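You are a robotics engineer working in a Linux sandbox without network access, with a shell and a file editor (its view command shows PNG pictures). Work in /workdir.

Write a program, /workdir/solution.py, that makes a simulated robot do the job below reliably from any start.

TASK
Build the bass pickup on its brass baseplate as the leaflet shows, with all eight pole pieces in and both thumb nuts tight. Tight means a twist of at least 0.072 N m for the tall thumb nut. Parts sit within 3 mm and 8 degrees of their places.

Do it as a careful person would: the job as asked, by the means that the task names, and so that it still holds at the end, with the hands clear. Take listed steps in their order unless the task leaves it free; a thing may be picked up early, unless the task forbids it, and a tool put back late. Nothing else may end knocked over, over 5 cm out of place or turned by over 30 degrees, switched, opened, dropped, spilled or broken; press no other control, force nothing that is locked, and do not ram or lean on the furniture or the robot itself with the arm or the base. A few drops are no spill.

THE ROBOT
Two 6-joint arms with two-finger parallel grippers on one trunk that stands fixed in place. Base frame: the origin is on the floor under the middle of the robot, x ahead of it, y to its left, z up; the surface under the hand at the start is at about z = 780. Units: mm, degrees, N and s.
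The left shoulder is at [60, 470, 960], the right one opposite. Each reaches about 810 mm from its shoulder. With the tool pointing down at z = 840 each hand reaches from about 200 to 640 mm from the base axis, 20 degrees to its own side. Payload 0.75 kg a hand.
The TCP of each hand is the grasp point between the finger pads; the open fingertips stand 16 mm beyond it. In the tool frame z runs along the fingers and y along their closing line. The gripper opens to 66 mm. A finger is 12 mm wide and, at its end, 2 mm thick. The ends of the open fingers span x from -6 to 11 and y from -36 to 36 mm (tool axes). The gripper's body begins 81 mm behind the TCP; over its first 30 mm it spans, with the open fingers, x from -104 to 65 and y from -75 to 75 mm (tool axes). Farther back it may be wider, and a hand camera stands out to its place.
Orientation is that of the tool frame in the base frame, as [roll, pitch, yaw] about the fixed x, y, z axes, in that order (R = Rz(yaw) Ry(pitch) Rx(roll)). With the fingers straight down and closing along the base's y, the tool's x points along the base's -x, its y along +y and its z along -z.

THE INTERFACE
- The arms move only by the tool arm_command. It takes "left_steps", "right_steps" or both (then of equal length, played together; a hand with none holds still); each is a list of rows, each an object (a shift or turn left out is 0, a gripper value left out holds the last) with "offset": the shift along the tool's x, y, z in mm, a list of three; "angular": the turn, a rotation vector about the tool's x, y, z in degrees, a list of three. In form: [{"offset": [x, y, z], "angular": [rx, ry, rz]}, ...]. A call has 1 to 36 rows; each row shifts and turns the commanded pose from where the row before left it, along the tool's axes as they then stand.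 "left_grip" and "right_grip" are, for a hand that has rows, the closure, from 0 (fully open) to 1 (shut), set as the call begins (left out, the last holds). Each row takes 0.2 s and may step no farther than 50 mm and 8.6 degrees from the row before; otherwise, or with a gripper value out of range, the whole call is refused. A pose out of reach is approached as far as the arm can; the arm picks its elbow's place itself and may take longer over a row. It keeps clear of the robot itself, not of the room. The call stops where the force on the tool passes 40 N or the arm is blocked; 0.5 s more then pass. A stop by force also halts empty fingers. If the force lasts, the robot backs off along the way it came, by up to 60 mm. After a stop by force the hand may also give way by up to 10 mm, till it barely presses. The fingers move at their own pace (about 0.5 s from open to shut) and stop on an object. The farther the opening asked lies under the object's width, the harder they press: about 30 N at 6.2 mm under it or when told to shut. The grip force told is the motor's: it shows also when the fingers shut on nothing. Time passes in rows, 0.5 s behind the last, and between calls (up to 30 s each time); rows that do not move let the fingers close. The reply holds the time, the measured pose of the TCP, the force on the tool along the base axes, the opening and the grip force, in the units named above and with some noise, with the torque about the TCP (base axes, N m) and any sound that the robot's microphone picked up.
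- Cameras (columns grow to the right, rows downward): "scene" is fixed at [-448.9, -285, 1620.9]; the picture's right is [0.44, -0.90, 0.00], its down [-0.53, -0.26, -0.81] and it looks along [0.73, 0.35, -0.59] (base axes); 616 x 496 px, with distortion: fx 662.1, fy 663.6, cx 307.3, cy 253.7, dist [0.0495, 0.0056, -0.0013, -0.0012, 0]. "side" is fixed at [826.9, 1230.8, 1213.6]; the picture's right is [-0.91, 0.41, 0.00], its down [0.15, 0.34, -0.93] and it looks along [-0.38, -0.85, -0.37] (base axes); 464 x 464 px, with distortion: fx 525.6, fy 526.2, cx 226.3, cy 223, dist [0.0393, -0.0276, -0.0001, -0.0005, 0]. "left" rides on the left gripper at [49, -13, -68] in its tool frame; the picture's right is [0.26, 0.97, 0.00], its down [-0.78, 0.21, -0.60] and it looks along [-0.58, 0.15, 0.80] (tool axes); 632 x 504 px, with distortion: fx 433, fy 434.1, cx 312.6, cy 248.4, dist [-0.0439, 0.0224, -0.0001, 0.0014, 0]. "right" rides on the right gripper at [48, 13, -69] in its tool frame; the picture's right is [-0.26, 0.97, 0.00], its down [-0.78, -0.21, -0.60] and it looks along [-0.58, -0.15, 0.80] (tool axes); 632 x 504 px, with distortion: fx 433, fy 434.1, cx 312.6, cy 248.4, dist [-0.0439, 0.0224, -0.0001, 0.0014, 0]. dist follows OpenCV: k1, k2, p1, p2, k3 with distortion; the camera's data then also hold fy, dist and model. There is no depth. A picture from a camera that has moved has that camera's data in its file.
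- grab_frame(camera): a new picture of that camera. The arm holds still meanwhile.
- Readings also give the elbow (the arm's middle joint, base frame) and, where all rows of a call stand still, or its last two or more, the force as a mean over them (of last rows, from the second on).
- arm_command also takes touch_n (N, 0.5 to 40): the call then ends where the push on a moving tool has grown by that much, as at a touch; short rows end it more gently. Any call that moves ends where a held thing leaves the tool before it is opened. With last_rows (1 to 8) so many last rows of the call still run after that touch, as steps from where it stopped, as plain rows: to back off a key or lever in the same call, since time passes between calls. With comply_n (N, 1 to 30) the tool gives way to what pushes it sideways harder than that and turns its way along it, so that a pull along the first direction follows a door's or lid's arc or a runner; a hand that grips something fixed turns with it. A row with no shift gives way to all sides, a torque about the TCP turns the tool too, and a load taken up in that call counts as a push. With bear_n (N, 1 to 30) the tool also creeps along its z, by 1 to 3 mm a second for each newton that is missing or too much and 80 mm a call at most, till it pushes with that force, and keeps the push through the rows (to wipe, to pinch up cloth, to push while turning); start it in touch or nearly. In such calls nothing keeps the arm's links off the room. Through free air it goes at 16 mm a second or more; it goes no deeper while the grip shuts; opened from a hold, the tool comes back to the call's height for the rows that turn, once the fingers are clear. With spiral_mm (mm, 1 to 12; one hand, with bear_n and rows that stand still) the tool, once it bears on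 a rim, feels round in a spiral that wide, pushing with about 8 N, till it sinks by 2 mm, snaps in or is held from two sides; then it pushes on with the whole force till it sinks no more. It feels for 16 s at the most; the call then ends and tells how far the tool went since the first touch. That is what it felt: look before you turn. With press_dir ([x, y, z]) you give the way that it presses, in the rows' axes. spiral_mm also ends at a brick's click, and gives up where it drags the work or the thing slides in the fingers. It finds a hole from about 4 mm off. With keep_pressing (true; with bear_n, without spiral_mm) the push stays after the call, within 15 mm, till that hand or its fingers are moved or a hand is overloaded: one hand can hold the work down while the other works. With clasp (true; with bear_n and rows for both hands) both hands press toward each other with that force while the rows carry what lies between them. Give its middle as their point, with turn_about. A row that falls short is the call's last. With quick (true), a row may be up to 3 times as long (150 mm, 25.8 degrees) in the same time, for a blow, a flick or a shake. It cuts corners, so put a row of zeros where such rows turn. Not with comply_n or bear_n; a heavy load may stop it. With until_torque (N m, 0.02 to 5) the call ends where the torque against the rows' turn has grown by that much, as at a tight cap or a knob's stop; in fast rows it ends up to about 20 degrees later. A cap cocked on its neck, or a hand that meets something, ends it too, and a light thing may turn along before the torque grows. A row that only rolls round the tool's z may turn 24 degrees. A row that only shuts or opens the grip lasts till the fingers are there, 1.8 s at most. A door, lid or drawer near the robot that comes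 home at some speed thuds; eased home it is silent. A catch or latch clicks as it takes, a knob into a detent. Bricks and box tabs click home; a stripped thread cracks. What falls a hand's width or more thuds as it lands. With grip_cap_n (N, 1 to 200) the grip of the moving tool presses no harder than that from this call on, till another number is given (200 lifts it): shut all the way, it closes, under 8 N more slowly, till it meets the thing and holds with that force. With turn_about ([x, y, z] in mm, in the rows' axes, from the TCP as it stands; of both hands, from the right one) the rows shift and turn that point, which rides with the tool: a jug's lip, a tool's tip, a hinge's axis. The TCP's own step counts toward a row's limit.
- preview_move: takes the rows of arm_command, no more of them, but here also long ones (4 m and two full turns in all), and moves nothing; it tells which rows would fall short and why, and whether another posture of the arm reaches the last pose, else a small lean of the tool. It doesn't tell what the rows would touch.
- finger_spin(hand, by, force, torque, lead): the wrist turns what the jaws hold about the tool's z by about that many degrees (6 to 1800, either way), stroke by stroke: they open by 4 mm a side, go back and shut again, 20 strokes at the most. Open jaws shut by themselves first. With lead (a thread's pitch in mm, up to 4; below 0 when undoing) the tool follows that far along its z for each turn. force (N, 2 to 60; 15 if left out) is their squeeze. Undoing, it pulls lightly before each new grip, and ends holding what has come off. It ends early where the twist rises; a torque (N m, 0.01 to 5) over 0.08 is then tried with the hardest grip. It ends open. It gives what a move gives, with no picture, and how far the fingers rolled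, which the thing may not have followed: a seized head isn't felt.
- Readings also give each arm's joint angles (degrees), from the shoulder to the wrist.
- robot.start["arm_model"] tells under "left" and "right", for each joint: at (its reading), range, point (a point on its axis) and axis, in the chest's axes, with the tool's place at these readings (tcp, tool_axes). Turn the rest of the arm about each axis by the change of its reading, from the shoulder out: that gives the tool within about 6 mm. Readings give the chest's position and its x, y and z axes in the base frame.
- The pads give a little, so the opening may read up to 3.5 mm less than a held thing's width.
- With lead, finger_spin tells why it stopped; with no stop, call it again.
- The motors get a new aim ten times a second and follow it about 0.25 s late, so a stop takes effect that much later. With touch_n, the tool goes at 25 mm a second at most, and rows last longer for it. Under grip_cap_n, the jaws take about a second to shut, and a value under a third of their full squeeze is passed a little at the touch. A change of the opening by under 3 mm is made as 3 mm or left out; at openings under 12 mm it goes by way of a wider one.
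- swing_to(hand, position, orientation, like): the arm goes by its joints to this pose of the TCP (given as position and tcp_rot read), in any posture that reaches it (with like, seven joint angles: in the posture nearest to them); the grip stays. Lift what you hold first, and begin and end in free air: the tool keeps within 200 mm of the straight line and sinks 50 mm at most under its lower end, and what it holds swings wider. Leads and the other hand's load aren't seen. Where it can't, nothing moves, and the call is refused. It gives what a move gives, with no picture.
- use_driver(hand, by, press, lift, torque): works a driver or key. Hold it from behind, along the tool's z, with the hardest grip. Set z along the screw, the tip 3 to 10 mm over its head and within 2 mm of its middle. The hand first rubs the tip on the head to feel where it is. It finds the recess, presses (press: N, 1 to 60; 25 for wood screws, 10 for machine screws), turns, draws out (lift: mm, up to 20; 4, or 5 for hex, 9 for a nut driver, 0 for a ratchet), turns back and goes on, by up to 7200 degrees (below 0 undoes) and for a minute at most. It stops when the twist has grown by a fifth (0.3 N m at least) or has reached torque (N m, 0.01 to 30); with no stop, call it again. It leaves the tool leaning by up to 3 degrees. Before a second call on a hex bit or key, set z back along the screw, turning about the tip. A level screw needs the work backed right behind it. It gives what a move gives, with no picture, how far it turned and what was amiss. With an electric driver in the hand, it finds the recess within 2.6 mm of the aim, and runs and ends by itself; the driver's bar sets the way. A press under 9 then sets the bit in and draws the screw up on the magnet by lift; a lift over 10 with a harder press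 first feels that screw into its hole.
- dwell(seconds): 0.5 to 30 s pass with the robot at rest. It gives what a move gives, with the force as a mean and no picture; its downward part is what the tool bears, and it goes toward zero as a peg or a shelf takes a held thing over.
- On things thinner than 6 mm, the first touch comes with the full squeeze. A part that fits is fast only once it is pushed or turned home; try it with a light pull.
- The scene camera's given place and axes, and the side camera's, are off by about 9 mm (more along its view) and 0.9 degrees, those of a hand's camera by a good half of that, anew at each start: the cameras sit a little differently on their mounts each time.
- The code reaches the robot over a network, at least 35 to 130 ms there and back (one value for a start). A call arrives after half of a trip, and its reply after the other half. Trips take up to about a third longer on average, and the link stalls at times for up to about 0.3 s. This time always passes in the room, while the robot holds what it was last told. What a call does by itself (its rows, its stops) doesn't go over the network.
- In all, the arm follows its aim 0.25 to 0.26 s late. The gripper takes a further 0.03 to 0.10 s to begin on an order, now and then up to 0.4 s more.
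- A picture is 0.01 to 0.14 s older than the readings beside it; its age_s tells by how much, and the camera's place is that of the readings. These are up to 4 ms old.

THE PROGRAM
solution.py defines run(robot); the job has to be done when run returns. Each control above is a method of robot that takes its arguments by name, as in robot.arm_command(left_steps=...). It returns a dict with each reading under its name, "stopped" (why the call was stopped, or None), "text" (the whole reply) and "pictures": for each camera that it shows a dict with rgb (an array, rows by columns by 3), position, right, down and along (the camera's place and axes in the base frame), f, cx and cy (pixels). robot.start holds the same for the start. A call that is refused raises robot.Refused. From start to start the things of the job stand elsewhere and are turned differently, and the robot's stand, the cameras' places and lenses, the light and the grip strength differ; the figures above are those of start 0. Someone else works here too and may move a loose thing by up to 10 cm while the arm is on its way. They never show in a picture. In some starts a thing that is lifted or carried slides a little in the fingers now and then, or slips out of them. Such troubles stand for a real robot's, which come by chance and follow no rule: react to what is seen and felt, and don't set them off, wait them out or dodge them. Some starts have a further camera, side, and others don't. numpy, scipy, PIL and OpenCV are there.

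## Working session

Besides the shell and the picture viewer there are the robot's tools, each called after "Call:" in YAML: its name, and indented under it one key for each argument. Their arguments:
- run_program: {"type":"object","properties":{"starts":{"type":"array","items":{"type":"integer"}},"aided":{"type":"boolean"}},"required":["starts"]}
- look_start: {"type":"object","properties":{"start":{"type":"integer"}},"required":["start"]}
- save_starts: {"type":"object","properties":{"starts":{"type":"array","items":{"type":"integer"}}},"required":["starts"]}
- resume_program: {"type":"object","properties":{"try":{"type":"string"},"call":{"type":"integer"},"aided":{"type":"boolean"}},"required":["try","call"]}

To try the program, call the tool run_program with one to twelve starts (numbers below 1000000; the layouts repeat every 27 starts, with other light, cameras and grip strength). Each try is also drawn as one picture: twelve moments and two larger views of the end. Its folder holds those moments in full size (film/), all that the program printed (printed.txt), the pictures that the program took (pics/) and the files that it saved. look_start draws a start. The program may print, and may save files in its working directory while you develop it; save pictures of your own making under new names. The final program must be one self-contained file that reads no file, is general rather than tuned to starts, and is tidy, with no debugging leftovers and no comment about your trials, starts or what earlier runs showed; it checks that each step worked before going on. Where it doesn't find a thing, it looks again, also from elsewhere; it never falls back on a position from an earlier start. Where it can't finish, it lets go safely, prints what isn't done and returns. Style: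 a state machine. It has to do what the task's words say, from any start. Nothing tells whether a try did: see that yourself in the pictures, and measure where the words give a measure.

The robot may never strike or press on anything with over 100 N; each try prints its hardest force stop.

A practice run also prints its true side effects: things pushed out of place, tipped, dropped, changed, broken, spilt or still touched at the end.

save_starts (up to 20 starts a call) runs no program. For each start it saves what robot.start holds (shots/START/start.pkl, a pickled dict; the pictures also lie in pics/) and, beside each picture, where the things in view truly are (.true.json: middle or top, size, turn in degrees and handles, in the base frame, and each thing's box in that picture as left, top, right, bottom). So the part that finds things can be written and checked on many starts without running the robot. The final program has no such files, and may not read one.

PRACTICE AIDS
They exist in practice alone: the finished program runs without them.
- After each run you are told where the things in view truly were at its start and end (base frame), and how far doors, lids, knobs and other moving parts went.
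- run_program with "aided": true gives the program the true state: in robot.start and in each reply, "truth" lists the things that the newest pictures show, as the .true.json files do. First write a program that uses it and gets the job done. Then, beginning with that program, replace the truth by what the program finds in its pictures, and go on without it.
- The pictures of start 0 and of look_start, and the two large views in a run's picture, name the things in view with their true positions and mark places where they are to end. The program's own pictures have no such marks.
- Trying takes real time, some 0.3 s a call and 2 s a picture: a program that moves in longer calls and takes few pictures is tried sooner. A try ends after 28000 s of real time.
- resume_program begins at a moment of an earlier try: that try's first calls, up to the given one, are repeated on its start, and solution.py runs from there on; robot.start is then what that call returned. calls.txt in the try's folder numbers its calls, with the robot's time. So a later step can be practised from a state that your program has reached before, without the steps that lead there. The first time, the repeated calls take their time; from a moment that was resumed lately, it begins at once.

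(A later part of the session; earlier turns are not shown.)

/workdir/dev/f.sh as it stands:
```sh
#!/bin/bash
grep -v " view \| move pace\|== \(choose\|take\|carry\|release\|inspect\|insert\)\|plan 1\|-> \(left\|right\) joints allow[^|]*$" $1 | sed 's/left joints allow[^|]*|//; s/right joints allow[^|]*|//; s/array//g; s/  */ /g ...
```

Call:
run_program:
  starts: [79,75,77,58,68,69,70,54]
  aided: true

```text
start 79: the program ran to its end; ended at 1080 s after 751 calls; force stops 0; side effects: none; picture: runs/022_start79/film.png
truly, at the start (base frame, mm): bar magnet middle [330.0, 265.0, 801.0], turned -90.0 degrees; pickup coil middle [430.0, 265.0, 798.0], turned -90.0 degrees; bar magnet middle [375.0, 265.0, 801.0], turned -90.0 degrees; pickup coil middle [513.0, 291.0, 798.0], turned -126.0 degrees; pole piece middle [352.0, 123.0, 802.0], turned -135.0 degrees; pole piece middle [354.0, 70.0, 802.0], turned -99.0 degrees; pole piece middle [525.0, 68.0, 790.0], turned 139.0 degrees; pole piece middle [373.0, -5.0, 802.0], turned 117.0 degrees; pole piece middle [392.0, 207.0, 802.0], turned 41.0 degrees; pole piece middle [343.0, 187.0, 802.0], turned 171.0 degrees; pole piece middle [489.0, 132.0, 802.0], turned 46.0 degrees; pole piece middle [377.0, 103.0, 802.0], turned 124.0 degrees; pickup cover middle [522.0, -143.0, 804.0], turned -30.0 degrees; tall thumb nut middle [415.0, -25.0, 800.0], turned 8.0 degrees; tall thumb nut middle [281.0, 148.0, 788.0], turned -171.0 degrees; pickup work board middle [410.0, 80.0, 789.0], turned -90.0 degrees
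truly, at the end (base frame, mm): bar magnet middle [418.0, 80.0, 798.0], turned -90.0 degrees; pickup coil middle [418.0, 80.0, 808.0], turned -91.0 degrees; bar magnet middle [442.0, 79.0, 798.0], turned 90.0 degrees; pickup coil middle [441.0, 80.0, 808.0], turned 90.0 degrees; pole piece middle [418.0, 52.0, 812.0], turned -141.0 degrees; pole piece middle [441.0, 90.0, 812.0], turned -101.0 degrees; pole piece middle [441.0, 52.0, 812.0], turned -162.0 degrees; pole piece middle [418.0, 90.0, 812.0], turned -155.0 degrees; pole piece middle [419.0, 109.0, 812.0], turned 29.0 degrees; pole piece middle [441.0, 71.0, 812.0], turned 163.0 degrees; pole piece middle [419.0, 71.0, 812.0], turned 44.0 degrees; pole piece middle [442.0, 109.0, 812.0], turned 112.0 degrees; pickup cover middle [430.0, 81.0, 807.0], turned 89.0 degrees; tall thumb nut middle [430.0, 16.0, 810.0], turned -101.0 degrees; tall thumb nut middle [431.0, 144.0, 810.0], turned 129.0 degrees; pickup leaflet middle [403.0, 589.0, 913.0], turned -95.0 degrees
[100] setback in take: the coil is not in the fingers
[102] a coil is not where it should be
[751] The pickup is built and both thumb nuts are tight.
calls 751 t 1080 cpu 144 wall 2380

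start 75: the program ran to its end; ended at 1065 s after 674 calls; force stops 0; side effects: none; picture: runs/022_start75/film.png
truly, at the start (base frame, mm): bar magnet middle [330.0, 215.0, 801.0], turned -90.0 degrees; pickup coil middle [393.0, 279.0, 798.0], turned 0.0 degrees; bar magnet middle [375.0, 215.0, 801.0], turned -90.0 degrees; pickup coil middle [327.0, 90.0, 798.0], turned -16.0 degrees; pole piece middle [418.0, -124.0, 802.0], turned 90.0 degrees; pole piece middle [371.0, -4.0, 802.0], turned -16.0 degrees; pole piece middle [516.0, -186.0, 802.0], turned -2.0 degrees; pole piece middle [500.0, 83.0, 802.0], turned 50.0 degrees; pole piece middle [287.0, -222.0, 790.0], turned -10.0 degrees; pole piece middle [292.0, -52.0, 790.0], turned 120.0 degrees; pole piece middle [474.0, 126.0, 802.0], turned -65.0 degrees; pole piece middle [337.0, -250.0, 785.0], turned 1.0 degrees; pickup cover middle [470.0, -155.0, 804.0], turned -90.0 degrees; tall thumb nut middle [514.0, 27.0, 800.0], turned -148.0 degrees; tall thumb nut middle [468.0, 227.0, 800.0], turned -149.0 degrees; pickup baseplate middle [430.0, 30.0, 800.0], turned -90.0 degrees
truly, at the end (base frame, mm): bar magnet middle [420.0, 30.0, 798.0], turned -90.0 degrees; pickup coil middle [442.0, 29.0, 808.0], turned -90.0 degrees; bar magnet middle [443.0, 29.0, 798.0], turned -90.0 degrees; pickup coil middle [419.0, 30.0, 808.0], turned -90.0 degrees; pole piece middle [419.0, 1.0, 812.0], turned 101.0 degrees; pole piece middle [419.0, 39.0, 812.0], turned -8.0 degrees; pole piece middle [442.0, 1.0, 812.0], turned 35.0 degrees; pole piece middle [419.0, 20.0, 812.0], turned 45.0 degrees; pole piece middle [287.0, -222.0, 790.0], turned -10.0 degrees; pole piece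 middle [442.0, 57.0, 812.0], turned 152.0 degrees; pole piece middle [420.0, 58.0, 812.0], turned -115.0 degrees; pole piece middle [442.0, 20.0, 812.0], turned -74.0 degrees; pickup cover middle [355.0, 11.0, 804.0], turned -93.0 degrees; tall thumb nut middle [514.0, 27.0, 800.0], turned -148.0 degrees; tall thumb nut middle [443.0, 43.0, 826.0], turned 94.0 degrees; pickup leaflet middle [410.0, 550.0, 913.0], turned -97.0 degrees
truly, parts that move: guitar blend knob turns from 0 (shut) to 300 (open) degrees: 300 at the start, 300 to 300 on the way, 300 at the end
[416] a pole piece is not where it should be
[516] a pole piece is not where it should be
[547] setback in insert: something is in the way of the right hand
[590] setback in insert: something is in the way of the left hand
[611] a pole piece is not where it should be
[661] setback in carry: there is no place for the thumb nut
[662] setback in carry: there is no place for the thumb nut
[663] setback in carry: there is no place for the thumb nut
[664] setback in carry: there is no place for the thumb nut
[665] setback in carry: there is no place for the thumb nut
[666] setback in carry: there is no place for the thumb nut
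[667] setback in carry: there is no place for the thumb nut
[668] setback in carry: there is no place for the thumb nut
[669] setback in carry: there is no place for the thumb nut
[674] Not done: 1 x pole piece not fitted, 1 x cover not fitted, 2 x thumb nut not fitted
calls 674 t 1065 cpu 188 wall 2212

start 77: the program ran to its end; ended at 1530 s after 983 calls; force stops 0; side effects: none; picture: runs/022_start77/film.png
truly, at the start (base frame, mm): bar magnet middle [380.0, 165.0, 801.0], turned -90.0 degrees; pickup coil middle [392.0, 237.0, 798.0], turned 170.0 degrees; bar magnet middle [425.0, 165.0, 801.0], turned -90.0 degrees; pickup coil middle [562.0, 206.0, 798.0], turned -142.0 degrees; pole piece middle [583.0, 77.0, 785.0], turned 87.0 degrees; pole piece middle [356.0, -182.0, 802.0], turned -45.0 degrees; pole piece middle [580.0, -47.0, 790.0], turned -122.0 degrees; pole piece middle [407.0, -58.0, 802.0], turned -56.0 degrees; pole piece middle [503.0, 108.0, 802.0], turned 113.0 degrees; pole piece middle [551.0, -18.0, 802.0], turned 76.0 degrees; pole piece middle [497.0, 82.0, 802.0], turned -88.0 degrees; pole piece middle [335.0, -296.0, 790.0], turned -153.0 degrees; pickup cover middle [513.0, -278.0, 804.0], turned 67.0 degrees; tall thumb nut middle [512.0, -149.0, 801.0], turned -42.0 degrees; tall thumb nut middle [478.0, 172.0, 801.0], turned -117.0 degrees; pickup work board middle [460.0, -20.0, 789.0], turned -90.0 degrees
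truly, at the end (base frame, mm): bar magnet middle [468.0, -20.0, 798.0], turned 89.0 degrees; pickup coil middle [490.0, -21.0, 808.0], turned 90.0 degrees; bar magnet middle [490.0, -21.0, 798.0], turned 90.0 degrees; pickup coil middle [467.0, -21.0, 808.0], turned 89.0 degrees; pole piece middle [491.0, -11.0, 812.0], turned -170.0 degrees; pole piece middle [468.0, -30.0, 812.0], turned -24.0 degrees; pole piece middle [490.0, -30.0, 812.0], turned -47.0 degrees; pole piece middle [467.0, -49.0, 812.0], turned -55.0 degrees; pole piece middle [468.0, -12.0, 812.0], turned 105.0 degrees; pole piece middle [468.0, 8.0, 812.0], turned 86.0 degrees; pole piece middle [491.0, 8.0, 812.0], turned -108.0 degrees; pole piece middle [490.0, -49.0, 812.0], turned -135.0 degrees; pickup cover middle [479.0, -20.0, 807.0], turned 90.0 degrees; tall thumb nut middle [479.0, -85.0, 810.0], turned -57.0 degrees; tall thumb nut middle [480.0, 43.0, 810.0], turned 112.0 degrees; pickup leaflet middle [462.0, 528.0, 913.0], turned -97.0 degrees
truly, parts that move: guitar blend knob turns from 0 (shut) to 300 (open) degrees: 300 at the start, 300 to 300 on the way, 300 at the end
[568] setback in insert: something is in the way of the right hand
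[588] a pole piece is not where it should be
[983] The pickup is built and both thumb nuts are tight.
calls 983 t 1530 cpu 158 wall 3455

start 58: the program ran to its end; ended at 1087 s after 712 calls; force stops 0; side effects: none; picture: runs/022_start58/film.png
truly, at the start (base frame, mm): bar magnet middle [280.0, 315.0, 801.0], turned -90.0 degrees; pickup coil middle [379.0, 295.0, 798.0], turned 113.0 degrees; bar magnet middle [325.0, 315.0, 801.0], turned -90.0 degrees; pickup coil middle [472.0, 295.0, 798.0], turned 53.0 degrees; pole piece middle [441.0, 135.0, 802.0], turned -47.0 degrees; pole piece middle [427.0, 22.0, 802.0], turned -9.0 degrees; pole piece middle [478.0, 63.0, 790.0], turned -100.0 degrees; pole piece middle [439.0, 96.0, 802.0], turned -59.0 degrees; pole piece middle [311.0, 129.0, 802.0], turned -109.0 degrees; pole piece middle [447.0, 67.0, 802.0], turned -71.0 degrees; pole piece middle [253.0, -109.0, 802.0], turned -121.0 degrees; pole piece middle [304.0, 18.0, 802.0], turned -32.0 degrees; pickup cover middle [472.0, -78.0, 804.0], turned 16.0 degrees; tall thumb nut middle [337.0, 396.0, 800.0], turned 46.0 degrees; tall thumb nut middle [235.0, 23.0, 788.0], turned 174.0 degrees; dusting cloth middle [599.0, 492.0, 842.0], its own corners [[557.0, 488.0, 810.0], [604.0, 442.0, 838.0], [660.0, 510.0, 845.0], [602.0, 472.0, 843.0]], 66% lying open
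truly, at the end (base frame, mm): bar magnet middle [369.0, 130.0, 798.0], turned -90.0 degrees; pickup coil middle [369.0, 131.0, 808.0], turned 90.0 degrees; bar magnet middle [392.0, 130.0, 798.0], turned -90.0 degrees; pickup coil middle [392.0, 131.0, 808.0], turned 90.0 degrees; pole piece middle [368.0, 159.0, 812.0], turned -84.0 degrees; pole piece middle [368.0, 141.0, 812.0], turned -10.0 degrees; pole piece middle [392.0, 102.0, 812.0], turned -177.0 degrees; pole piece middle [392.0, 121.0, 812.0], turned -55.0 degrees; pole piece middle [369.0, 102.0, 812.0], turned 15.0 degrees; pole piece middle [391.0, 140.0, 812.0], turned -77.0 degrees; pole piece middle [391.0, 159.0, 812.0], turned -101.0 degrees; pole piece middle [369.0, 121.0, 812.0], turned -18.0 degrees; pickup cover middle [380.0, 130.0, 807.0], turned 90.0 degrees; tall thumb nut middle [381.0, 195.0, 810.0], turned -131.0 degrees; tall thumb nut middle [380.0, 67.0, 810.0], turned -74.0 degrees; pickup leaflet middle [336.0, 653.0, 913.0], turned -88.0 degrees
[712] The pickup is built and both thumb nuts are tight.
calls 712 t 1087 cpu 155 wall 2536

start 68: the program ran to its end; ended at 1199 s after 792 calls; force stops 0; side effects: none; picture: runs/022_start68/film.png
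truly, at the start (base frame, mm): bar magnet middle [330.0, 365.0, 801.0], turned -90.0 degrees; pickup coil middle [359.0, 254.0, 798.0], turned 63.0 degrees; bar magnet middle [375.0, 365.0, 801.0], turned -90.0 degrees; pickup coil middle [516.0, 339.0, 798.0], turned 123.0 degrees; pole piece middle [426.0, 25.0, 802.0], turned 0.0 degrees; pole piece middle [295.0, 133.0, 790.0], turned 115.0 degrees; pole piece middle [304.0, 28.0, 802.0], turned 48.0 degrees; pole piece middle [531.0, 169.0, 785.0], turned -91.0 degrees; pole piece middle [347.0, 101.0, 802.0], turned -135.0 degrees; pole piece middle [304.0, 237.0, 802.0], turned 34.0 degrees; pole piece middle [502.0, 205.0, 802.0], turned 141.0 degrees; pole piece middle [528.0, -50.0, 790.0], turned -104.0 degrees; pickup cover middle [470.0, -5.0, 804.0], turned -90.0 degrees; tall thumb nut middle [435.0, 288.0, 801.0], turned -4.0 degrees; tall thumb nut middle [340.0, 145.0, 803.0], turned -90.0 degrees; practice fretboard middle [325.0, -600.0, 790.0], turned -88.0 degrees
truly, at the end (base frame, mm): bar magnet middle [418.0, 179.0, 798.0], turned -90.0 degrees; pickup coil middle [418.0, 180.0, 808.0], turned -90.0 degrees; bar magnet middle [441.0, 179.0, 798.0], turned -90.0 degrees; pickup coil middle [441.0, 179.0, 808.0], turned -90.0 degrees; pole piece middle [441.0, 189.0, 812.0], turned 89.0 degrees; pole piece middle [418.0, 170.0, 812.0], turned 68.0 degrees; pole piece middle [418.0, 151.0, 812.0], turned 73.0 degrees; pole piece middle [418.0, 189.0, 812.0], turned 26.0 degrees; pole piece middle [441.0, 170.0, 812.0], turned -151.0 degrees; pole piece middle [418.0, 208.0, 812.0], turned 54.0 degrees; pole piece middle [441.0, 208.0, 812.0], turned 140.0 degrees; pole piece middle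 [441.0, 151.0, 812.0], turned -65.0 degrees; pickup cover middle [429.0, 179.0, 807.0], turned 90.0 degrees; tall thumb nut middle [429.0, 115.0, 810.0], turned -170.0 degrees; tall thumb nut middle [430.0, 243.0, 810.0], turned -129.0 degrees; practice fretboard middle [325.0, -600.0, 790.0], turned -88.0 degrees
[66] the magnet does not sit right
[95] no magnet is within reach
[792] The pickup is built and both thumb nuts are tight.
calls 792 t 1199 cpu 193 wall 2682

start 69: the program ran to its end; ended at 1083 s after 710 calls; force stops 0; side effects: none; picture: runs/022_start69/film.png
truly, at the start (base frame, mm): bar magnet middle [330.0, 365.0, 801.0], turned -90.0 degrees; pickup coil middle [337.0, 216.0, 798.0], turned 4.0 degrees; bar magnet middle [375.0, 365.0, 801.0], turned -90.0 degrees; pickup coil middle [515.0, 232.0, 798.0], turned -63.0 degrees; pole piece middle [310.0, 104.0, 802.0], turned -88.0 degrees; pole piece middle [531.0, 90.0, 785.0], turned -96.0 degrees; pole piece middle [414.0, 68.0, 802.0], turned 149.0 degrees; pole piece middle [339.0, -101.0, 790.0], turned 40.0 degrees; pole piece middle [500.0, 299.0, 802.0], turned 2.0 degrees; pole piece middle [312.0, 17.0, 802.0], turned 117.0 degrees; pole piece middle [414.0, -47.0, 802.0], turned -70.0 degrees; pole piece middle [530.0, -67.0, 785.0], turned -85.0 degrees; pickup cover middle [470.0, -5.0, 804.0], turned -90.0 degrees; tall thumb nut middle [297.0, -103.0, 788.0], turned -177.0 degrees; tall thumb nut middle [419.0, 6.0, 801.0], turned 2.0 degrees; pickup work board middle [410.0, 180.0, 789.0], turned -90.0 degrees
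truly, at the end (base frame, mm): bar magnet middle [419.0, 181.0, 798.0], turned -90.0 degrees; pickup coil middle [419.0, 180.0, 808.0], turned -90.0 degrees; bar magnet middle [442.0, 180.0, 798.0], turned -90.0 degrees; pickup coil middle [442.0, 180.0, 808.0], turned 90.0 degrees; pole piece middle [419.0, 209.0, 812.0], turned -79.0 degrees; pole piece middle [441.0, 152.0, 812.0], turned 16.0 degrees; pole piece middle [442.0, 171.0, 812.0], turned 127.0 degrees; pole piece middle [419.0, 190.0, 812.0], turned 61.0 degrees; pole piece middle [419.0, 171.0, 812.0], turned -29.0 degrees; pole piece middle [442.0, 208.0, 812.0], turned 147.0 degrees; pole piece middle [419.0, 152.0, 812.0], turned -62.0 degrees; pole piece middle [442.0, 190.0, 812.0], turned -53.0 degrees; pickup cover middle [431.0, 180.0, 807.0], turned 89.0 degrees; tall thumb nut middle [430.0, 116.0, 810.0], turned -95.0 degrees; tall thumb nut middle [431.0, 244.0, 810.0], turned 117.0 degrees; practice fretboard middle [325.0, -600.0, 790.0], turned -88.0 degrees
[710] The pickup is built and both thumb nuts are tight.
calls 710 t 1083 cpu 155 wall 2335

start 70: the program ran to its end; ended at 1201 s after 756 calls; force stops 0; side effects: none; picture: runs/022_start70/film.png
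truly, at the start (base frame, mm): bar magnet middle [280.0, 265.0, 801.0], turned -90.0 degrees; pickup coil middle [298.0, 74.0, 798.0], turned -89.0 degrees; bar magnet middle [325.0, 265.0, 801.0], turned -90.0 degrees; pickup coil middle [464.0, -20.0, 798.0], turned 0.0 degrees; pole piece middle [483.0, 172.0, 785.0], turned 90.0 degrees; pole piece middle [389.0, -70.0, 802.0], turned 121.0 degrees; pole piece middle [254.0, -50.0, 802.0], turned -101.0 degrees; pole piece middle [372.0, -26.0, 802.0], turned -96.0 degrees; pole piece middle [251.0, -143.0, 802.0], turned 107.0 degrees; pole piece middle [279.0, 181.0, 802.0], turned -13.0 degrees; pole piece middle [432.0, 114.0, 802.0], turned 140.0 degrees; pole piece middle [349.0, -203.0, 785.0], turned 180.0 degrees; pickup cover middle [425.0, -195.0, 803.0], turned 112.0 degrees; tall thumb nut middle [290.0, -206.0, 788.0], turned -24.0 degrees; tall thumb nut middle [332.0, -28.0, 800.0], turned -94.0 degrees; cover screw middle [602.0, 142.0, 928.0], turned -90.0 degrees
truly, at the end (base frame, mm): bar magnet middle [369.0, 79.0, 798.0], turned -89.0 degrees; pickup coil middle [369.0, 80.0, 808.0], turned -89.0 degrees; bar magnet middle [392.0, 79.0, 798.0], turned -90.0 degrees; pickup coil middle [392.0, 80.0, 808.0], turned -89.0 degrees; pole piece middle [392.0, 89.0, 812.0], turned 115.0 degrees; pole piece middle [391.0, 108.0, 812.0], turned 135.0 degrees; pole piece middle [369.0, 70.0, 812.0], turned -76.0 degrees; pole piece middle [369.0, 51.0, 812.0], turned -105.0 degrees; pole piece middle [369.0, 108.0, 812.0], turned 128.0 degrees; pole piece middle [392.0, 70.0, 812.0], turned -10.0 degrees; pole piece middle [392.0, 51.0, 812.0], turned 137.0 degrees; pole piece middle [369.0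, 89.0, 812.0], turned 8.0 degrees; pickup cover middle [380.0, 80.0, 807.0], turned -90.0 degrees; tall thumb nut middle [381.0, 15.0, 810.0], turned 163.0 degrees; tall thumb nut middle [380.0, 143.0, 810.0], turned -122.0 degrees; pickup leaflet middle [357.0, 615.0, 913.0], turned -96.0 degrees
[138] setback in carry: the left arm was stopped: stopped in row 5 (left hand): the held thing left the tool; the commanded pose is now the measured one
[139] a coil is not where it should be
[394] a pole piece is not where it should be
[756] The pickup is built and both thumb nuts are tight.
calls 756 t 1201 cpu 169 wall 2677

start 54: the program ran to its end; ended at 1248 s after 818 calls; force stops 0; side effects: none; picture: runs/022_start54/film.png
truly, at the start (base frame, mm): bar magnet middle [280.0, 365.0, 801.0], turned -90.0 degrees; pickup coil middle [400.0, 424.0, 798.0], turned 173.0 degrees; bar magnet middle [325.0, 365.0, 801.0], turned -90.0 degrees; pickup coil middle [459.0, 318.0, 798.0], turned -156.0 degrees; pole piece middle [461.0, 190.0, 802.0], turned 8.0 degrees; pole piece middle [294.0, 67.0, 802.0], turned -164.0 degrees; pole piece middle [459.0, -101.0, 785.0], turned 2.0 degrees; pole piece middle [262.0, -58.0, 802.0], turned -105.0 degrees; pole piece middle [419.0, -78.0, 802.0], turned 19.0 degrees; pole piece middle [437.0, 266.0, 802.0], turned 0.0 degrees; pole piece middle [309.0, 105.0, 802.0], turned -19.0 degrees; pole piece middle [255.0, -6.0, 802.0], turned 86.0 degrees; pickup cover middle [468.0, 28.0, 804.0], turned 83.0 degrees; tall thumb nut middle [258.0, 161.0, 800.0], turned -127.0 degrees; tall thumb nut middle [366.0, 33.0, 801.0], turned 138.0 degrees; pickup work board middle [360.0, 180.0, 789.0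], turned -90.0 degrees
truly, at the end (base frame, mm): bar magnet middle [369.0, 179.0, 798.0], turned -90.0 degrees; pickup coil middle [392.0, 180.0, 808.0], turned 91.0 degrees; bar magnet middle [392.0, 179.0, 798.0], turned -89.0 degrees; pickup coil middle [369.0, 180.0, 808.0], turned -90.0 degrees; pole piece middle [369.0, 189.0, 812.0], turned 69.0 degrees; pole piece middle [369.0, 208.0, 812.0], turned -133.0 degrees; pole piece middle [391.0, 207.0, 812.0], turned -135.0 degrees; pole piece middle [369.0, 151.0, 812.0], turned -137.0 degrees; pole piece middle [393.0, 170.0, 812.0], turned 18.0 degrees; pole piece middle [369.0, 170.0, 812.0], turned -10.0 degrees; pole piece middle [392.0, 189.0, 812.0], turned -17.0 degrees; pole piece middle [393.0, 151.0, 812.0], turned 69.0 degrees; pickup cover middle [380.0, 180.0, 807.0], turned 90.0 degrees; tall thumb nut middle [381.0, 115.0, 810.0], turned -111.0 degrees; tall thumb nut middle [380.0, 243.0, 810.0], turned 67.0 degrees; practice fretboard middle [275.0, -600.0, 790.0], turned -88.0 degrees
[145] the coil does not sit right
[818] The pickup is built and both thumb nuts are tight.
calls 818 t 1248 cpu 179 wall 2842
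```

```bash
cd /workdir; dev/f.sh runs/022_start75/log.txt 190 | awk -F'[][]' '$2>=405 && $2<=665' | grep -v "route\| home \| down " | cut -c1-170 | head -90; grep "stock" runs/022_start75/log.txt
```

```text
[407] 561s  {'bear_n': 6, 'spiral_mm': 2.5, 'press_dir': [0.766, -0.005, 0.643]} -> the right tool went since the first touch: [1.5, -8.0, -7.5] | stopped in row 2 (right
[408] 561s held pole piece slid [-5.15 -0.08 1.94 -0.14 5.67 0.2 ] 0.69/16 F[2.2 0.8 0.7] gap 8.1 g 27.8
[408] 561s felt 8.7 [-1.46 1.14 -8.65 4.99 0.88 0.39] F[2.2 0.8 0.7] gap 8.1 g 27.8
[411] 564s seated pole piece 6 [ 1.14 0.06 0.05 0.05 0.42 -0. ] 0.50/46 first 0.50 truth (([ 9., 1., 820.]), -150.0, 63)
[416] 576s seated pole piece 6 [ 0.79 -0.29 -0.14 -0.08 -0.02 -0. ] 0.41/96 first 0.41 truth (([ 9., 1., 820.]), -150.0, 63)
[416] 576s PRINT a pole piece is not where it should be
[416] 576s == search
[427] 603s seated pole piece 6 [ 1.29 0.72 -0.08 -0.33 0.41 -0. ] 0.48/192 first 0.48 truth (([ 9., 1., 820.]), -150.0, 63)
[427] 603s stock {}
[427] 603s == approach pole piece [ 14.15 7.21 819.77] left seat 5 lean 45 open 9.5/21.5 cpu 115
[430] 619s seen pole piece [ 14.15 7.21 819.77] [ 0.01 -2.47 0.01] 1 deg 0.58/78
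[438] 627s take [-0.41 -0.13 -1.09 0.26 0.01 -0.06] F[-6.1 5. 3.7] gap 21.2 g 0.3
[441] 630s held pole piece [ 0.11 0.13 -0.44 -0.03 0.06 0.02] 0.42/38 F[ 1.1 -3. -6. ] gap 8.1 g 27.9
[441] 630s put seat 5 [ 11.5 -9.5 802. ] up [0. 0. 1.] lean 45 open 21.1 drop 3.8
[443] 637s held pole piece [-0.24 0.1 0. -0.1 0.07 0.09] 0.47/38 F[-8.9 5.6 2. ] gap 8.1 g 27.6
[443] 637s hole [ 1.09 -2. ] 0.83/84
[451] 661s  {'bear_n': 6, 'spiral_mm': 2.5, 'press_dir': [0.712, 0.004, 0.702]} -> the left tool went since the first touch: [0.7, -0.7, -2.0]
[452] 661s held pole piece slid [-3.94 -0.14 3.09 0.06 2.8 -0.04] 0.82/11 F[-1. 2.2 8.1] gap 7.8 g 28.1
[452] 661s felt 8.4 [ 2.14 7.44 -8.35 -2.08 0.3 0.47] F[-1. 2.2 8.1] gap 7.8 g 28.1
[455] 665s seated pole piece 5 [-0.13 -0.18 -0.05 -0.36 0.25 -0. ] 0.73/48 first 0.73 truth (([ 8., -15., 812.]), -74.0, 180)
[455] 665s plan 2 13.3
[455] 665s == approach pole piece [ 34.43 197.95 796.8 ] left seat None lean 10 open 9.5/21.5 cpu 125
[458] 677s seen pole piece [ 34.43 197.95 796.8 ] [ 1.37 -1.47 0.01] 2 deg 0.55/78
[466] 684s take [-0.21 -1.27 -0.02 -0.38 -0.1 -0.26] F[-2.1 1. 6.4] gap 20.9 g 0.0
[469] 687s held pole piece slid [-8. 1.24 2.25 0.2 -2.41 0.17] 0.59/79 F[ 1.1 -1.4 -5.4] gap 15.6 g 28.1
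[469] 687s put seat None [-52.57 76.69 796.79] up [0. 1. 0.] lean 3 open 28.6 drop 0.0
[471] 691s held pole piece [ 0.13 0.39 -0.27 -0.09 0.02 0.22] 0.57/79 F[-5.8 7.6 0. ] gap 15.6 g 28.0
[471] 691s == set_down
[480] 701s seen pole piece [-60. 70. 796.79] [4.04 5.05 0. ] 2 deg 0.60/77
[480] 701s == approach pole piece [-55.96 75.05 796.79] left seat 6 lean 45 open 9.5/21.5 cpu 129
[482] 705s seen pole piece [-55.96 75.05 796.79] [ 0.76 0.62 -0.01] 1 deg 0.60/78
[490] 713s take [-0.08 1. -0.79 -0.37 0.38 0.34] F[ 1. -5.9 4.5] gap 21.6 g 0.0
[493] 716s held pole piece slid [ 2.23 1.02 2.75 0.83 0.6 -0.6 ] 0.68/76 F[ 1.7 -1.5 -6.2] gap 15.9 g 27.9
[493] 716s put seat 6 [ 11.5 9.5 802. ] up [0. 0. 1.] lean 45 open 28.9 drop 0.0
[495] 721s held pole piece [-0.08 0.05 0.28 0.15 0.08 -0.14] 0.51/76 F[-2.6 2. 2.7] gap 15.9 g 28.0
[495] 721s hole [ 1.11 -1.68] 0.81/113
[507] 750s  {'bear_n': 6, 'spiral_mm': 2.5, 'press_dir': [0.713, -0.024, 0.701]} -> the left tool went since the first touch: [-2.5, 1.3, -0.8]
[508] 750s held pole piece slid [-1.17 0.32 0.71 -0.25 3.87 0.3 ] 0.79/53 F[-3.7 3.7 9.4] gap 15.9 g 28.1
[508] 750s felt 8.7 [ 2.24 1.33 -8.67 -2.25 2.23 -0.15] F[-3.7 3.7 9.4] gap 15.9 g 28.1
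[511] 754s seated pole piece 6 [ 0.28 0.07 8.5 -0.03 -0.35 -0. ] 0.45/56 first 0.30 truth (([ 7., 23., 812.]), 163.0, 0)
[516] 766s seated pole piece 6 [-0.71 0.05 0.16 0.01 0.05 0. ] 0.36/96 first 0.36 truth (([ 7., 23., 812.]), 163.0, 0)
[516] 766s PRINT a pole piece is not where it should be
[516] 766s == search
[528] 799s seated pole piece 6 [-0.65 -0.57 0.12 0.58 0.04 -0. ] 0.46/222 first 0.46 truth (([ 7., 23., 812.]), 163.0, 0)
[528] 799s stock {}
[528] 799s == approach cover [ 40.09 -185.05 804.72] right seat 0 lean 24 open 52.0/64.0 cpu 140
[530] 807s seen cover [ 40.09 -185.05 804.72] [-0.01 0.41 -0.08] 0 deg 0.84/200
[538] 814s take [ 0.42 0.51 -0.01 -0.09 -0.34 0.36] F[-7.4 -4.6 2.3] gap 65.5 g 0.0
[541] 818s held cover [-0.27 -0.08 -0.5 -0.01 -0.03 -0.38] 0.74/199 F[ 0.6 -0.3 -6.5] gap 50.6 g 27.9
[541] 818s put seat 0 [ 0. 0. 795.] up [0. 0. 1.] lean 24 open 63.6 drop 0.0
[543] 822s held cover [ 0. -0.02 0.02 -0.03 -0.02 0.03] 0.76/199 F[-10.7 -11.1 -0.5] gap 50.6 g 28.3
[547] 826s PRINT setback in insert: something is in the way of the right hand
[547] 826s == recover
[549] 828s held cover [-0.02 0. -0.02 -0.06 -0.07 0.04] 0.70/199 F[ 1.1 0.7 -5.5] gap 50.6 g 28.3
[549] 828s put seat None [-75. 35. 792.] up [0. 0. 1.] lean 24 open 63.6 drop 0.0
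[551] 831s held cover [-0.02 -0.02 0.07 0.11 0.04 0.01] 0.72/199 F[-0.9 -0.8 2. ] gap 50.6 g 27.9
[551] 831s == set_down
[563] 843s seen cover [-75. 35. 803.75] [-0.53 -0.72 0.27] 0 deg 0.84/200
[563] 843s == audit
[571] 867s seated pole piece 7 [-0.12 0.34 0.42 0.05 -0.35 -0. ] 0.70/141 first 0.70 truth (([ 7., 23., 812.]), 163.0, 0)
[571] 867s seated pole piece 3 [ 0.49 0.43 0.36 -0.21 -0.53 -0. ] 0.70/144 first 0.70 truth (([-16., 23., 812.]), -115.0, 0)
[571] 867s seated pole piece 2 [ 0.13 0.33 0.15 -0.2 0.05 -0. ] 0.65/144 first 0.65 truth (([-16., 4., 812.]), -8.0, 0)
[571] 867s seated pole piece 0 [-0.86 -0.06 0.17 0.03 -0.1 0. ] 0.76/122 first 0.76 truth (([-16., -34., 812.]), 101.0, 0)
[571] 867s seated pole piece 4 [-0.87 0.11 0.36 0.04 -0.22 -0. ] 0.78/96 first 0.78 truth (([ 7., -34., 812.]), 35.0, 0)
[571] 867s seated pole piece 1 [-1.11 0.62 0.23 -0.34 -0.27 -0. ] 0.62/121 first 0.62 truth (([-16., -14., 812.]), 45.0, 0)
[571] 867s seated pole piece 5 [-0.65 1.06 -0. -0.57 0.03 0. ] 0.55/96 first 0.55 truth (([ 7., -15., 812.]), -74.0, 180)
[571] 867s seated pole piece 6 [ 0.75 0.46 -0.09 -0.15 0.02 0. ] 0.68/31 first 0.68 truth (([ 7., 23., 812.]), 163.0, 0)
[571] 867s == approach cover [-75.53 34.28 804.02] left seat 0 lean 0 open 52.0/64.0 cpu 146
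[573] 873s seen cover [-75.53 34.28 804.02] [ 0.22 -0.17 -0.02] 0 deg 0.71/207
[581] 881s take [ 0.88 -0.21 -0.14 -0.32 -0.13 -0.33] F[ 0.3 -1.4 3.1] gap 66.0 g 0.0
[584] 884s held cover [ 0.38 0.06 1.24 0.17 0.31 -0.46] 0.59/190 F[ 4.7 -6.7 -3.4] gap 50.4 g 28.0
[584] 884s put seat 0 [ 0. 0. 795.] up [0. 0. 1.] lean 0 open 63.4 drop 0.0
[586] 891s held cover [-0.03 -0. 0.05 0.06 -0.06 0.16] 0.62/190 F[-8.1 9.9 0.5] gap 50.4 g 28.0
[590] 896s PRINT setback in insert: something is in the way of the left hand
[590] 896s == recover
[592] 897s held cover [-0.02 0.01 -0.05 -0.09 -0.07 -0.03] 0.67/190 F[ 2.5 -2.2 -4.3] gap 50.4 g 27.8
[592] 897s put seat None [-75. -20. 792.] up [0. 0. 1.] lean 0 open 63.4 drop 0.0
[594] 905s held cover [ 0.66 -0.03 -0.21 -0.33 -0.29 0.02] 0.63/189 F[0.4 0.3 2.4] gap 50.4 g 27.8
[594] 905s == set_down
[604] 915s seen cover [-75. -20. 803.75] [-0.35 0.34 0.11] 0 deg 0.69/209
[604] 915s == audit
[611] 935s seated pole piece 7 [-0.06 0.12 0.24 -0.05 0.01 -0. ] 0.73/93 first 0.73 truth (([ 8., 23., 812.]), 163.0, 0)
[611] 935s seated pole piece 3 [ 0.38 0.24 0.53 -0.26 -0.51 -0. ] 0.79/150 first 0.79 truth (([-15., 23., 812.]), -115.0, 0)
[611] 935s seated pole piece 2 [-0.14 0.59 0.61 -0.28 0.26 0. ] 0.70/150 first 0.70 truth (([-16., 4., 812.]), -8.0, 0)
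[611] 935s seated pole piece 0 [ 0.56 0.07 0.42 -0.07 -0.24 -0. ] 0.69/144 first 0.69 truth (([-16., -34., 812.]), 101.0, 0)
[611] 935s seated pole piece 4 [ 0.02 -0.24 0.52 0.1 -0.01 0. ] 0.77/139 first 0.77 truth (([ 7., -34., 812.]), 35.0, 0)
[611] 935s seated pole piece 1 [ 0.04 0.57 0.74 -0.3 -0.03 0. ] 0.71/150 first 0.71 truth (([-16., -15., 812.]), 45.0, 0)
[611] 935s seated pole piece 5 [ 0.26 0.16 0.79 -0.05 0.18 -0. ] 0.70/150 first 0.70 truth (([ 7., -15., 812.]), -74.0, 180)
[611] 935s seated pole piece 6 [-0.75 0.06 -0.04 0.03 0.06 -0. ] 0.54/39 first 0.54 truth (([ 8., 23., 812.]), 163.0, 0)
[611] 935s PRINT a pole piece is not where it should be
[32] 60s stock {}
[427] 603s stock {}
[528] 799s stock {}
[622] 961s stock {'pole piece': 1}
[647] 1012s stock {}
```

```bash
cd /workdir && sed -n '/^class Clues/,$p' src/6_parts.py | sed -n '/def busy/,$p'
```

```text
    def busy(self, points, radius):
        """How much edge there is round each point, in radii; nan where the point is not seen."""
        sums, pixels = cv2.integral((self.edges >= 0).astype(np.uint8)), self.view.project(points)
        size = radius * self.view.focal[0] / np.maximum(self.view.depth(points), 30)
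        (u0, v0), (u1, v1) = (np.clip(pixels + s * size[:, None], 0, self.edges.shape[::-1]).astype(int).T for s in (-1, 1))
        u, v = np.clip(pixels, 0, np.array(self.edges.shape[::-1]) - 1).astype(int).T
        seen = self.view.within(pixels, -size[:, None] / 2) & (~self.blind[v, u] | (radius > 20))
        return np.where(seen, (sums[v1, u1] - sums[v0, u1] - sums[v1, u0] + sums[v0, u0]) / size, np.nan)

    def support(self, rows, poses, tolerance):
        """For each pose, the samples that lie on an edge less a share of all that should."""
        eyes = np.einsum("ni,nij->nj", self.view.eye - poses[:, :3, 3], poses[:, :3, :3])
        M, rows = (self.K @ inverse(self.view.T)[:3] @ poses).astype(np.float32), rows.T.astype(np.float32)
        first, second = (eyes[:, None].astype(np.float32) @ rows[k:k + 3] > (rows[:3] * rows[k:k + 3]).sum(0) for k in (6, 9))
        shown = ((first != second) | (first & (rows[16] == 0)))[:, 0]
        (x, y, z), (dx, dy, dz) = np.swapaxes(M[..., :3] @ rows[:3] + M[..., 3:], 0, 1), np.swapaxes(M[..., :3] @ rows[3:6], 0, 1)
        z, (height, width) = np.maximum(z, 30), self.edges.shape
        u, v = x / z, y / z
        bins = (np.arctan2(dx - u * dz, v * dz - dy) * np.float32(BINS / np.pi) + (BINS + 0.5)).astype(np.int32) % BINS
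        u, v = np.clip(u + 0.5, 0, width - 1).astype(np.int32), np.clip(v + 0.5, 0, height - 1).astype(np.int32)
        distance = self.distances.take((bins * height + v) * width + u)
        hits = np.maximum(0.6 - (distance / (8 + np.float32(8 * tolerance * self.K[0, 0]) / z)) ** 2, -0.4)
        return (hits * (shown & (distance < 255))) @ rows[15]


def best_apart(states, scores, cell, each, count):
    """The best states, with no more than a few from each cell of the bench."""
    order = np.argsort(-scores)[:40 * count]
    taken, kept = {}, []
    for k, key in zip(order, map(tuple, states[order, :2] // cell)):
        taken[key] = taken.get(key, 0) + 1
        if taken[key] <= each and scores[k] > 0:
            kept.append(k)
    return kept[:count]


def guesses(clues, kind, region, parts, count):
    """The resting poses in a region that the unexplained edges support most, best first."""
    table, patches = map(np.random.default_rng(0).permutation, (kind.shape.table[kind.shape.table[:, 17] > 0], kind.shape.patches))

    def scores(rest, states, samples, tolerance):
        total = np.zeros(len(states))
        for batch in np.array_split(np.arange(len(states)), 1 + len(states) * samples // 60000):
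            poses = kind.resting(rest, states[batch])
            for clue in clues:
                near = clue.view.within(clue.view.project(poses[:, :3, 3]), -kind.radius)
                if near.any():
                    total[batch[near]] += clue.support(table[:samples], poses[near], tolerance) * max(len(table) / samples, 1)
                if near.any() and kind.round:
                    total[batch[near]] += [1, -0.4] @ clue.shine(patches[:samples], poses[near]) * max(len(patches) / samples, 1)
        return total

    plane = grid(region, kind.pitch)
    tops = [max(part.hulls(), key=lambda hull: hull.high[2]) for part in parts if part.seat is not None and not part.kind.round]
    grounds = GROUNDS + [(np.c_[top.low, top.high].ravel(), top.high[2]) for top in tops]
    spots = np.vstack([at_height(plane[~inside(BOARD, plane, -kind.radius / 4)], TABLE_Z), at_height(plane[inside(BOARD, plane, kind.radius / 4)], BOARD_Z)] +
                      [at_height(plane[inside(ground, plane)], z) for ground, z in grounds])
    busy = np.array([clue.busy(spots + kind.middle, kind.radius) for clue in clues])
    spots = spots[np.nansum(busy, 0) > 1.6 * np.isfinite(busy).sum(0)]
    by_wall = spots[(spots[:, 2] == TABLE_Z) & inside(BOARD, spots, kind.radius + 3) & ~inside(BOARD, spots, 3)]
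    searches = [(rest, span, spots) for rest, span in kind.rests] + [(turn(X, tilt), 360, by_wall) for tilt in kind.props]
    found, turn_pitch = [], min(np.degrees(1.5 * kind.pitch / kind.radius), 20)
    for rest, span, spots in searches:
        turns = np.arange(0, max(span, 1), turn_pitch)
        states = np.insert(np.repeat(spots, len(turns), 0), 2, np.tile(turns, len(spots)), 1)
        moves = np.unique((np.indices((3, 3, 3, 1)).reshape(4, -1).T - 1) * [kind.pitch, kind.pitch, turn_pitch * bool(span), 0], axis=0)
        note("states", kind.name, len(spots), len(states))  #dev
        if len(states) > 8000:
            states = states[np.argsort(-scores(rest, states, 50 if kind.round else 20, kind.pitch))[:8000]]
        states = states[best_apart(states, scores(rest, states, 130, 0.8 * kind.pitch), kind.radius, 6, 40 + 20 * count)]
        if len(states):
            for fraction in (0.5, 0.25):
                tried = states[:, None] + fraction * moves
                values = scores(rest, tried.reshape(-1, 4), 200, 0.8 * fraction * kind.pitch).reshape(len(states), -1)
                states, values = tried[np.arange(len(states)), values.argmax(1)], values.max(1)
            found += zip(values, kind.resting(rest, states))
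    chosen = []
    for value, T in sorted(found, key=lambda f: -f[0]):
        rivals = [other for other in chosen if np.linalg.norm(kind.centre(T) - kind.centre(other)) < 12]
        if value > 0 and len(rivals) < 3 and all(angle(other[:3, 2], T[:3, 2]) > 30 for other in rivals):
            chosen.append(T)
    return chosen[:6 + 3 * count]


JOGS = 1.8 * np.array([0 * X, X, -X, Y, -Y])


def is_sunk(kind, T):
    """Whether a part at this pose would lie in the furniture or, if it is flat, pass through the bench."""
    spine = carry(T, kind.middle + np.outer(np.linspace(-0.7, 0.7, 15), kind.radius * X))
    if any(hull.distance(kind.centre(T)[None])[0] < 1 for hull in FURNITURE.hulls):
        return True
    return not kind.round and any(hull.distance(spine).min() < -1 for hull in BENCH.hulls)


def find_parts(views, wanted, region, parts, hints=(), lenience=0.0):
    """New parts in a region; wanted tells how many of each kind at the most, hints are parts as they were last known."""
    clues, close, found = [Clues(view, parts) for view in views], len(views) == 1, []

    def rate(kind, T, trust):
        """A candidate's worth and pose, as a list that is empty if the pictures do not bear it out."""
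        fit = fit_part(views, kind, T, parts + found, (6, 4, 2) if close else (3, 2, 2) if kind.round else (9, 6, 4, 2))
        if not kind.round and not trust and 0.5 < fit.share < 0.8:
            fit = max([fit] + [fit_part(views, kind, shift(*step) @ fit.T, parts + found, (3, 2)) for step in JOGS[1:]], key=lambda f: f.merit)
        grey, steel = sum(clue.shine(kind.shape.patches, fit.T[None])[:, 0] for clue in clues)
        share = fit.share + trust + lenience
        if kind.round:
            sure = share > 0.4 and steel > 20 and grey > 0.45 * steel or share > (0.55 if close else 0.66) and fit.met > (25 if close else 100)
        else:
            sure = share > 0.68 and fit.seen > 60
        note("candidate", kind.name, kind.centre(fit.T), fit.T[:3, 2], fit.seen, fit.share, grey / (steel + 1e-6), steel)  #dev
        taken = not trust and any(other.distance(kind.centre(fit.T)) < 3 for other in parts)
        if not sure or taken or is_sunk(kind, fit.T) or not inside(region, kind.centre(fit.T), 6):
            return []
        return [(fit.merit + (grey - 0.4 * steel) * min((len(views) - 1) / 3, 1) + 0.4 * trust * fit.seen, fit)]

    for kind in (kind for kind in (COVER, COIL, MAGNET, NUT, POLE) if wanted.get(kind)):
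        known = [hint.T @ shift(slid) for hint in hints if hint.kind is kind for slid in ((0, -7, 7) if kind is MAGNET else (0,))]
        rated = [r for T in known for step in JOGS[:5 if close else 1] for r in rate(kind, shift(*step) @ T, 0.15)]
        if not (close and rated and max(rated, key=lambda r: r[0])[1].share > 0.8):
            rated += [r for T in guesses(clues, kind, region, parts, wanted[kind]) for r in rate(kind, T, 0)]
        new = []
        for _, fit in sorted(rated, key=lambda r: -r[0]):
            if len(new) < wanted[kind] and all(other.distance(kind.centre(fit.T)) > 3 for other in found + new):
                new.append(Part(kind, fit.T))
                new[-1].fit = fit  #dev
        for clue in clues:
            clue.explain(new)
        found += new
    return found
```

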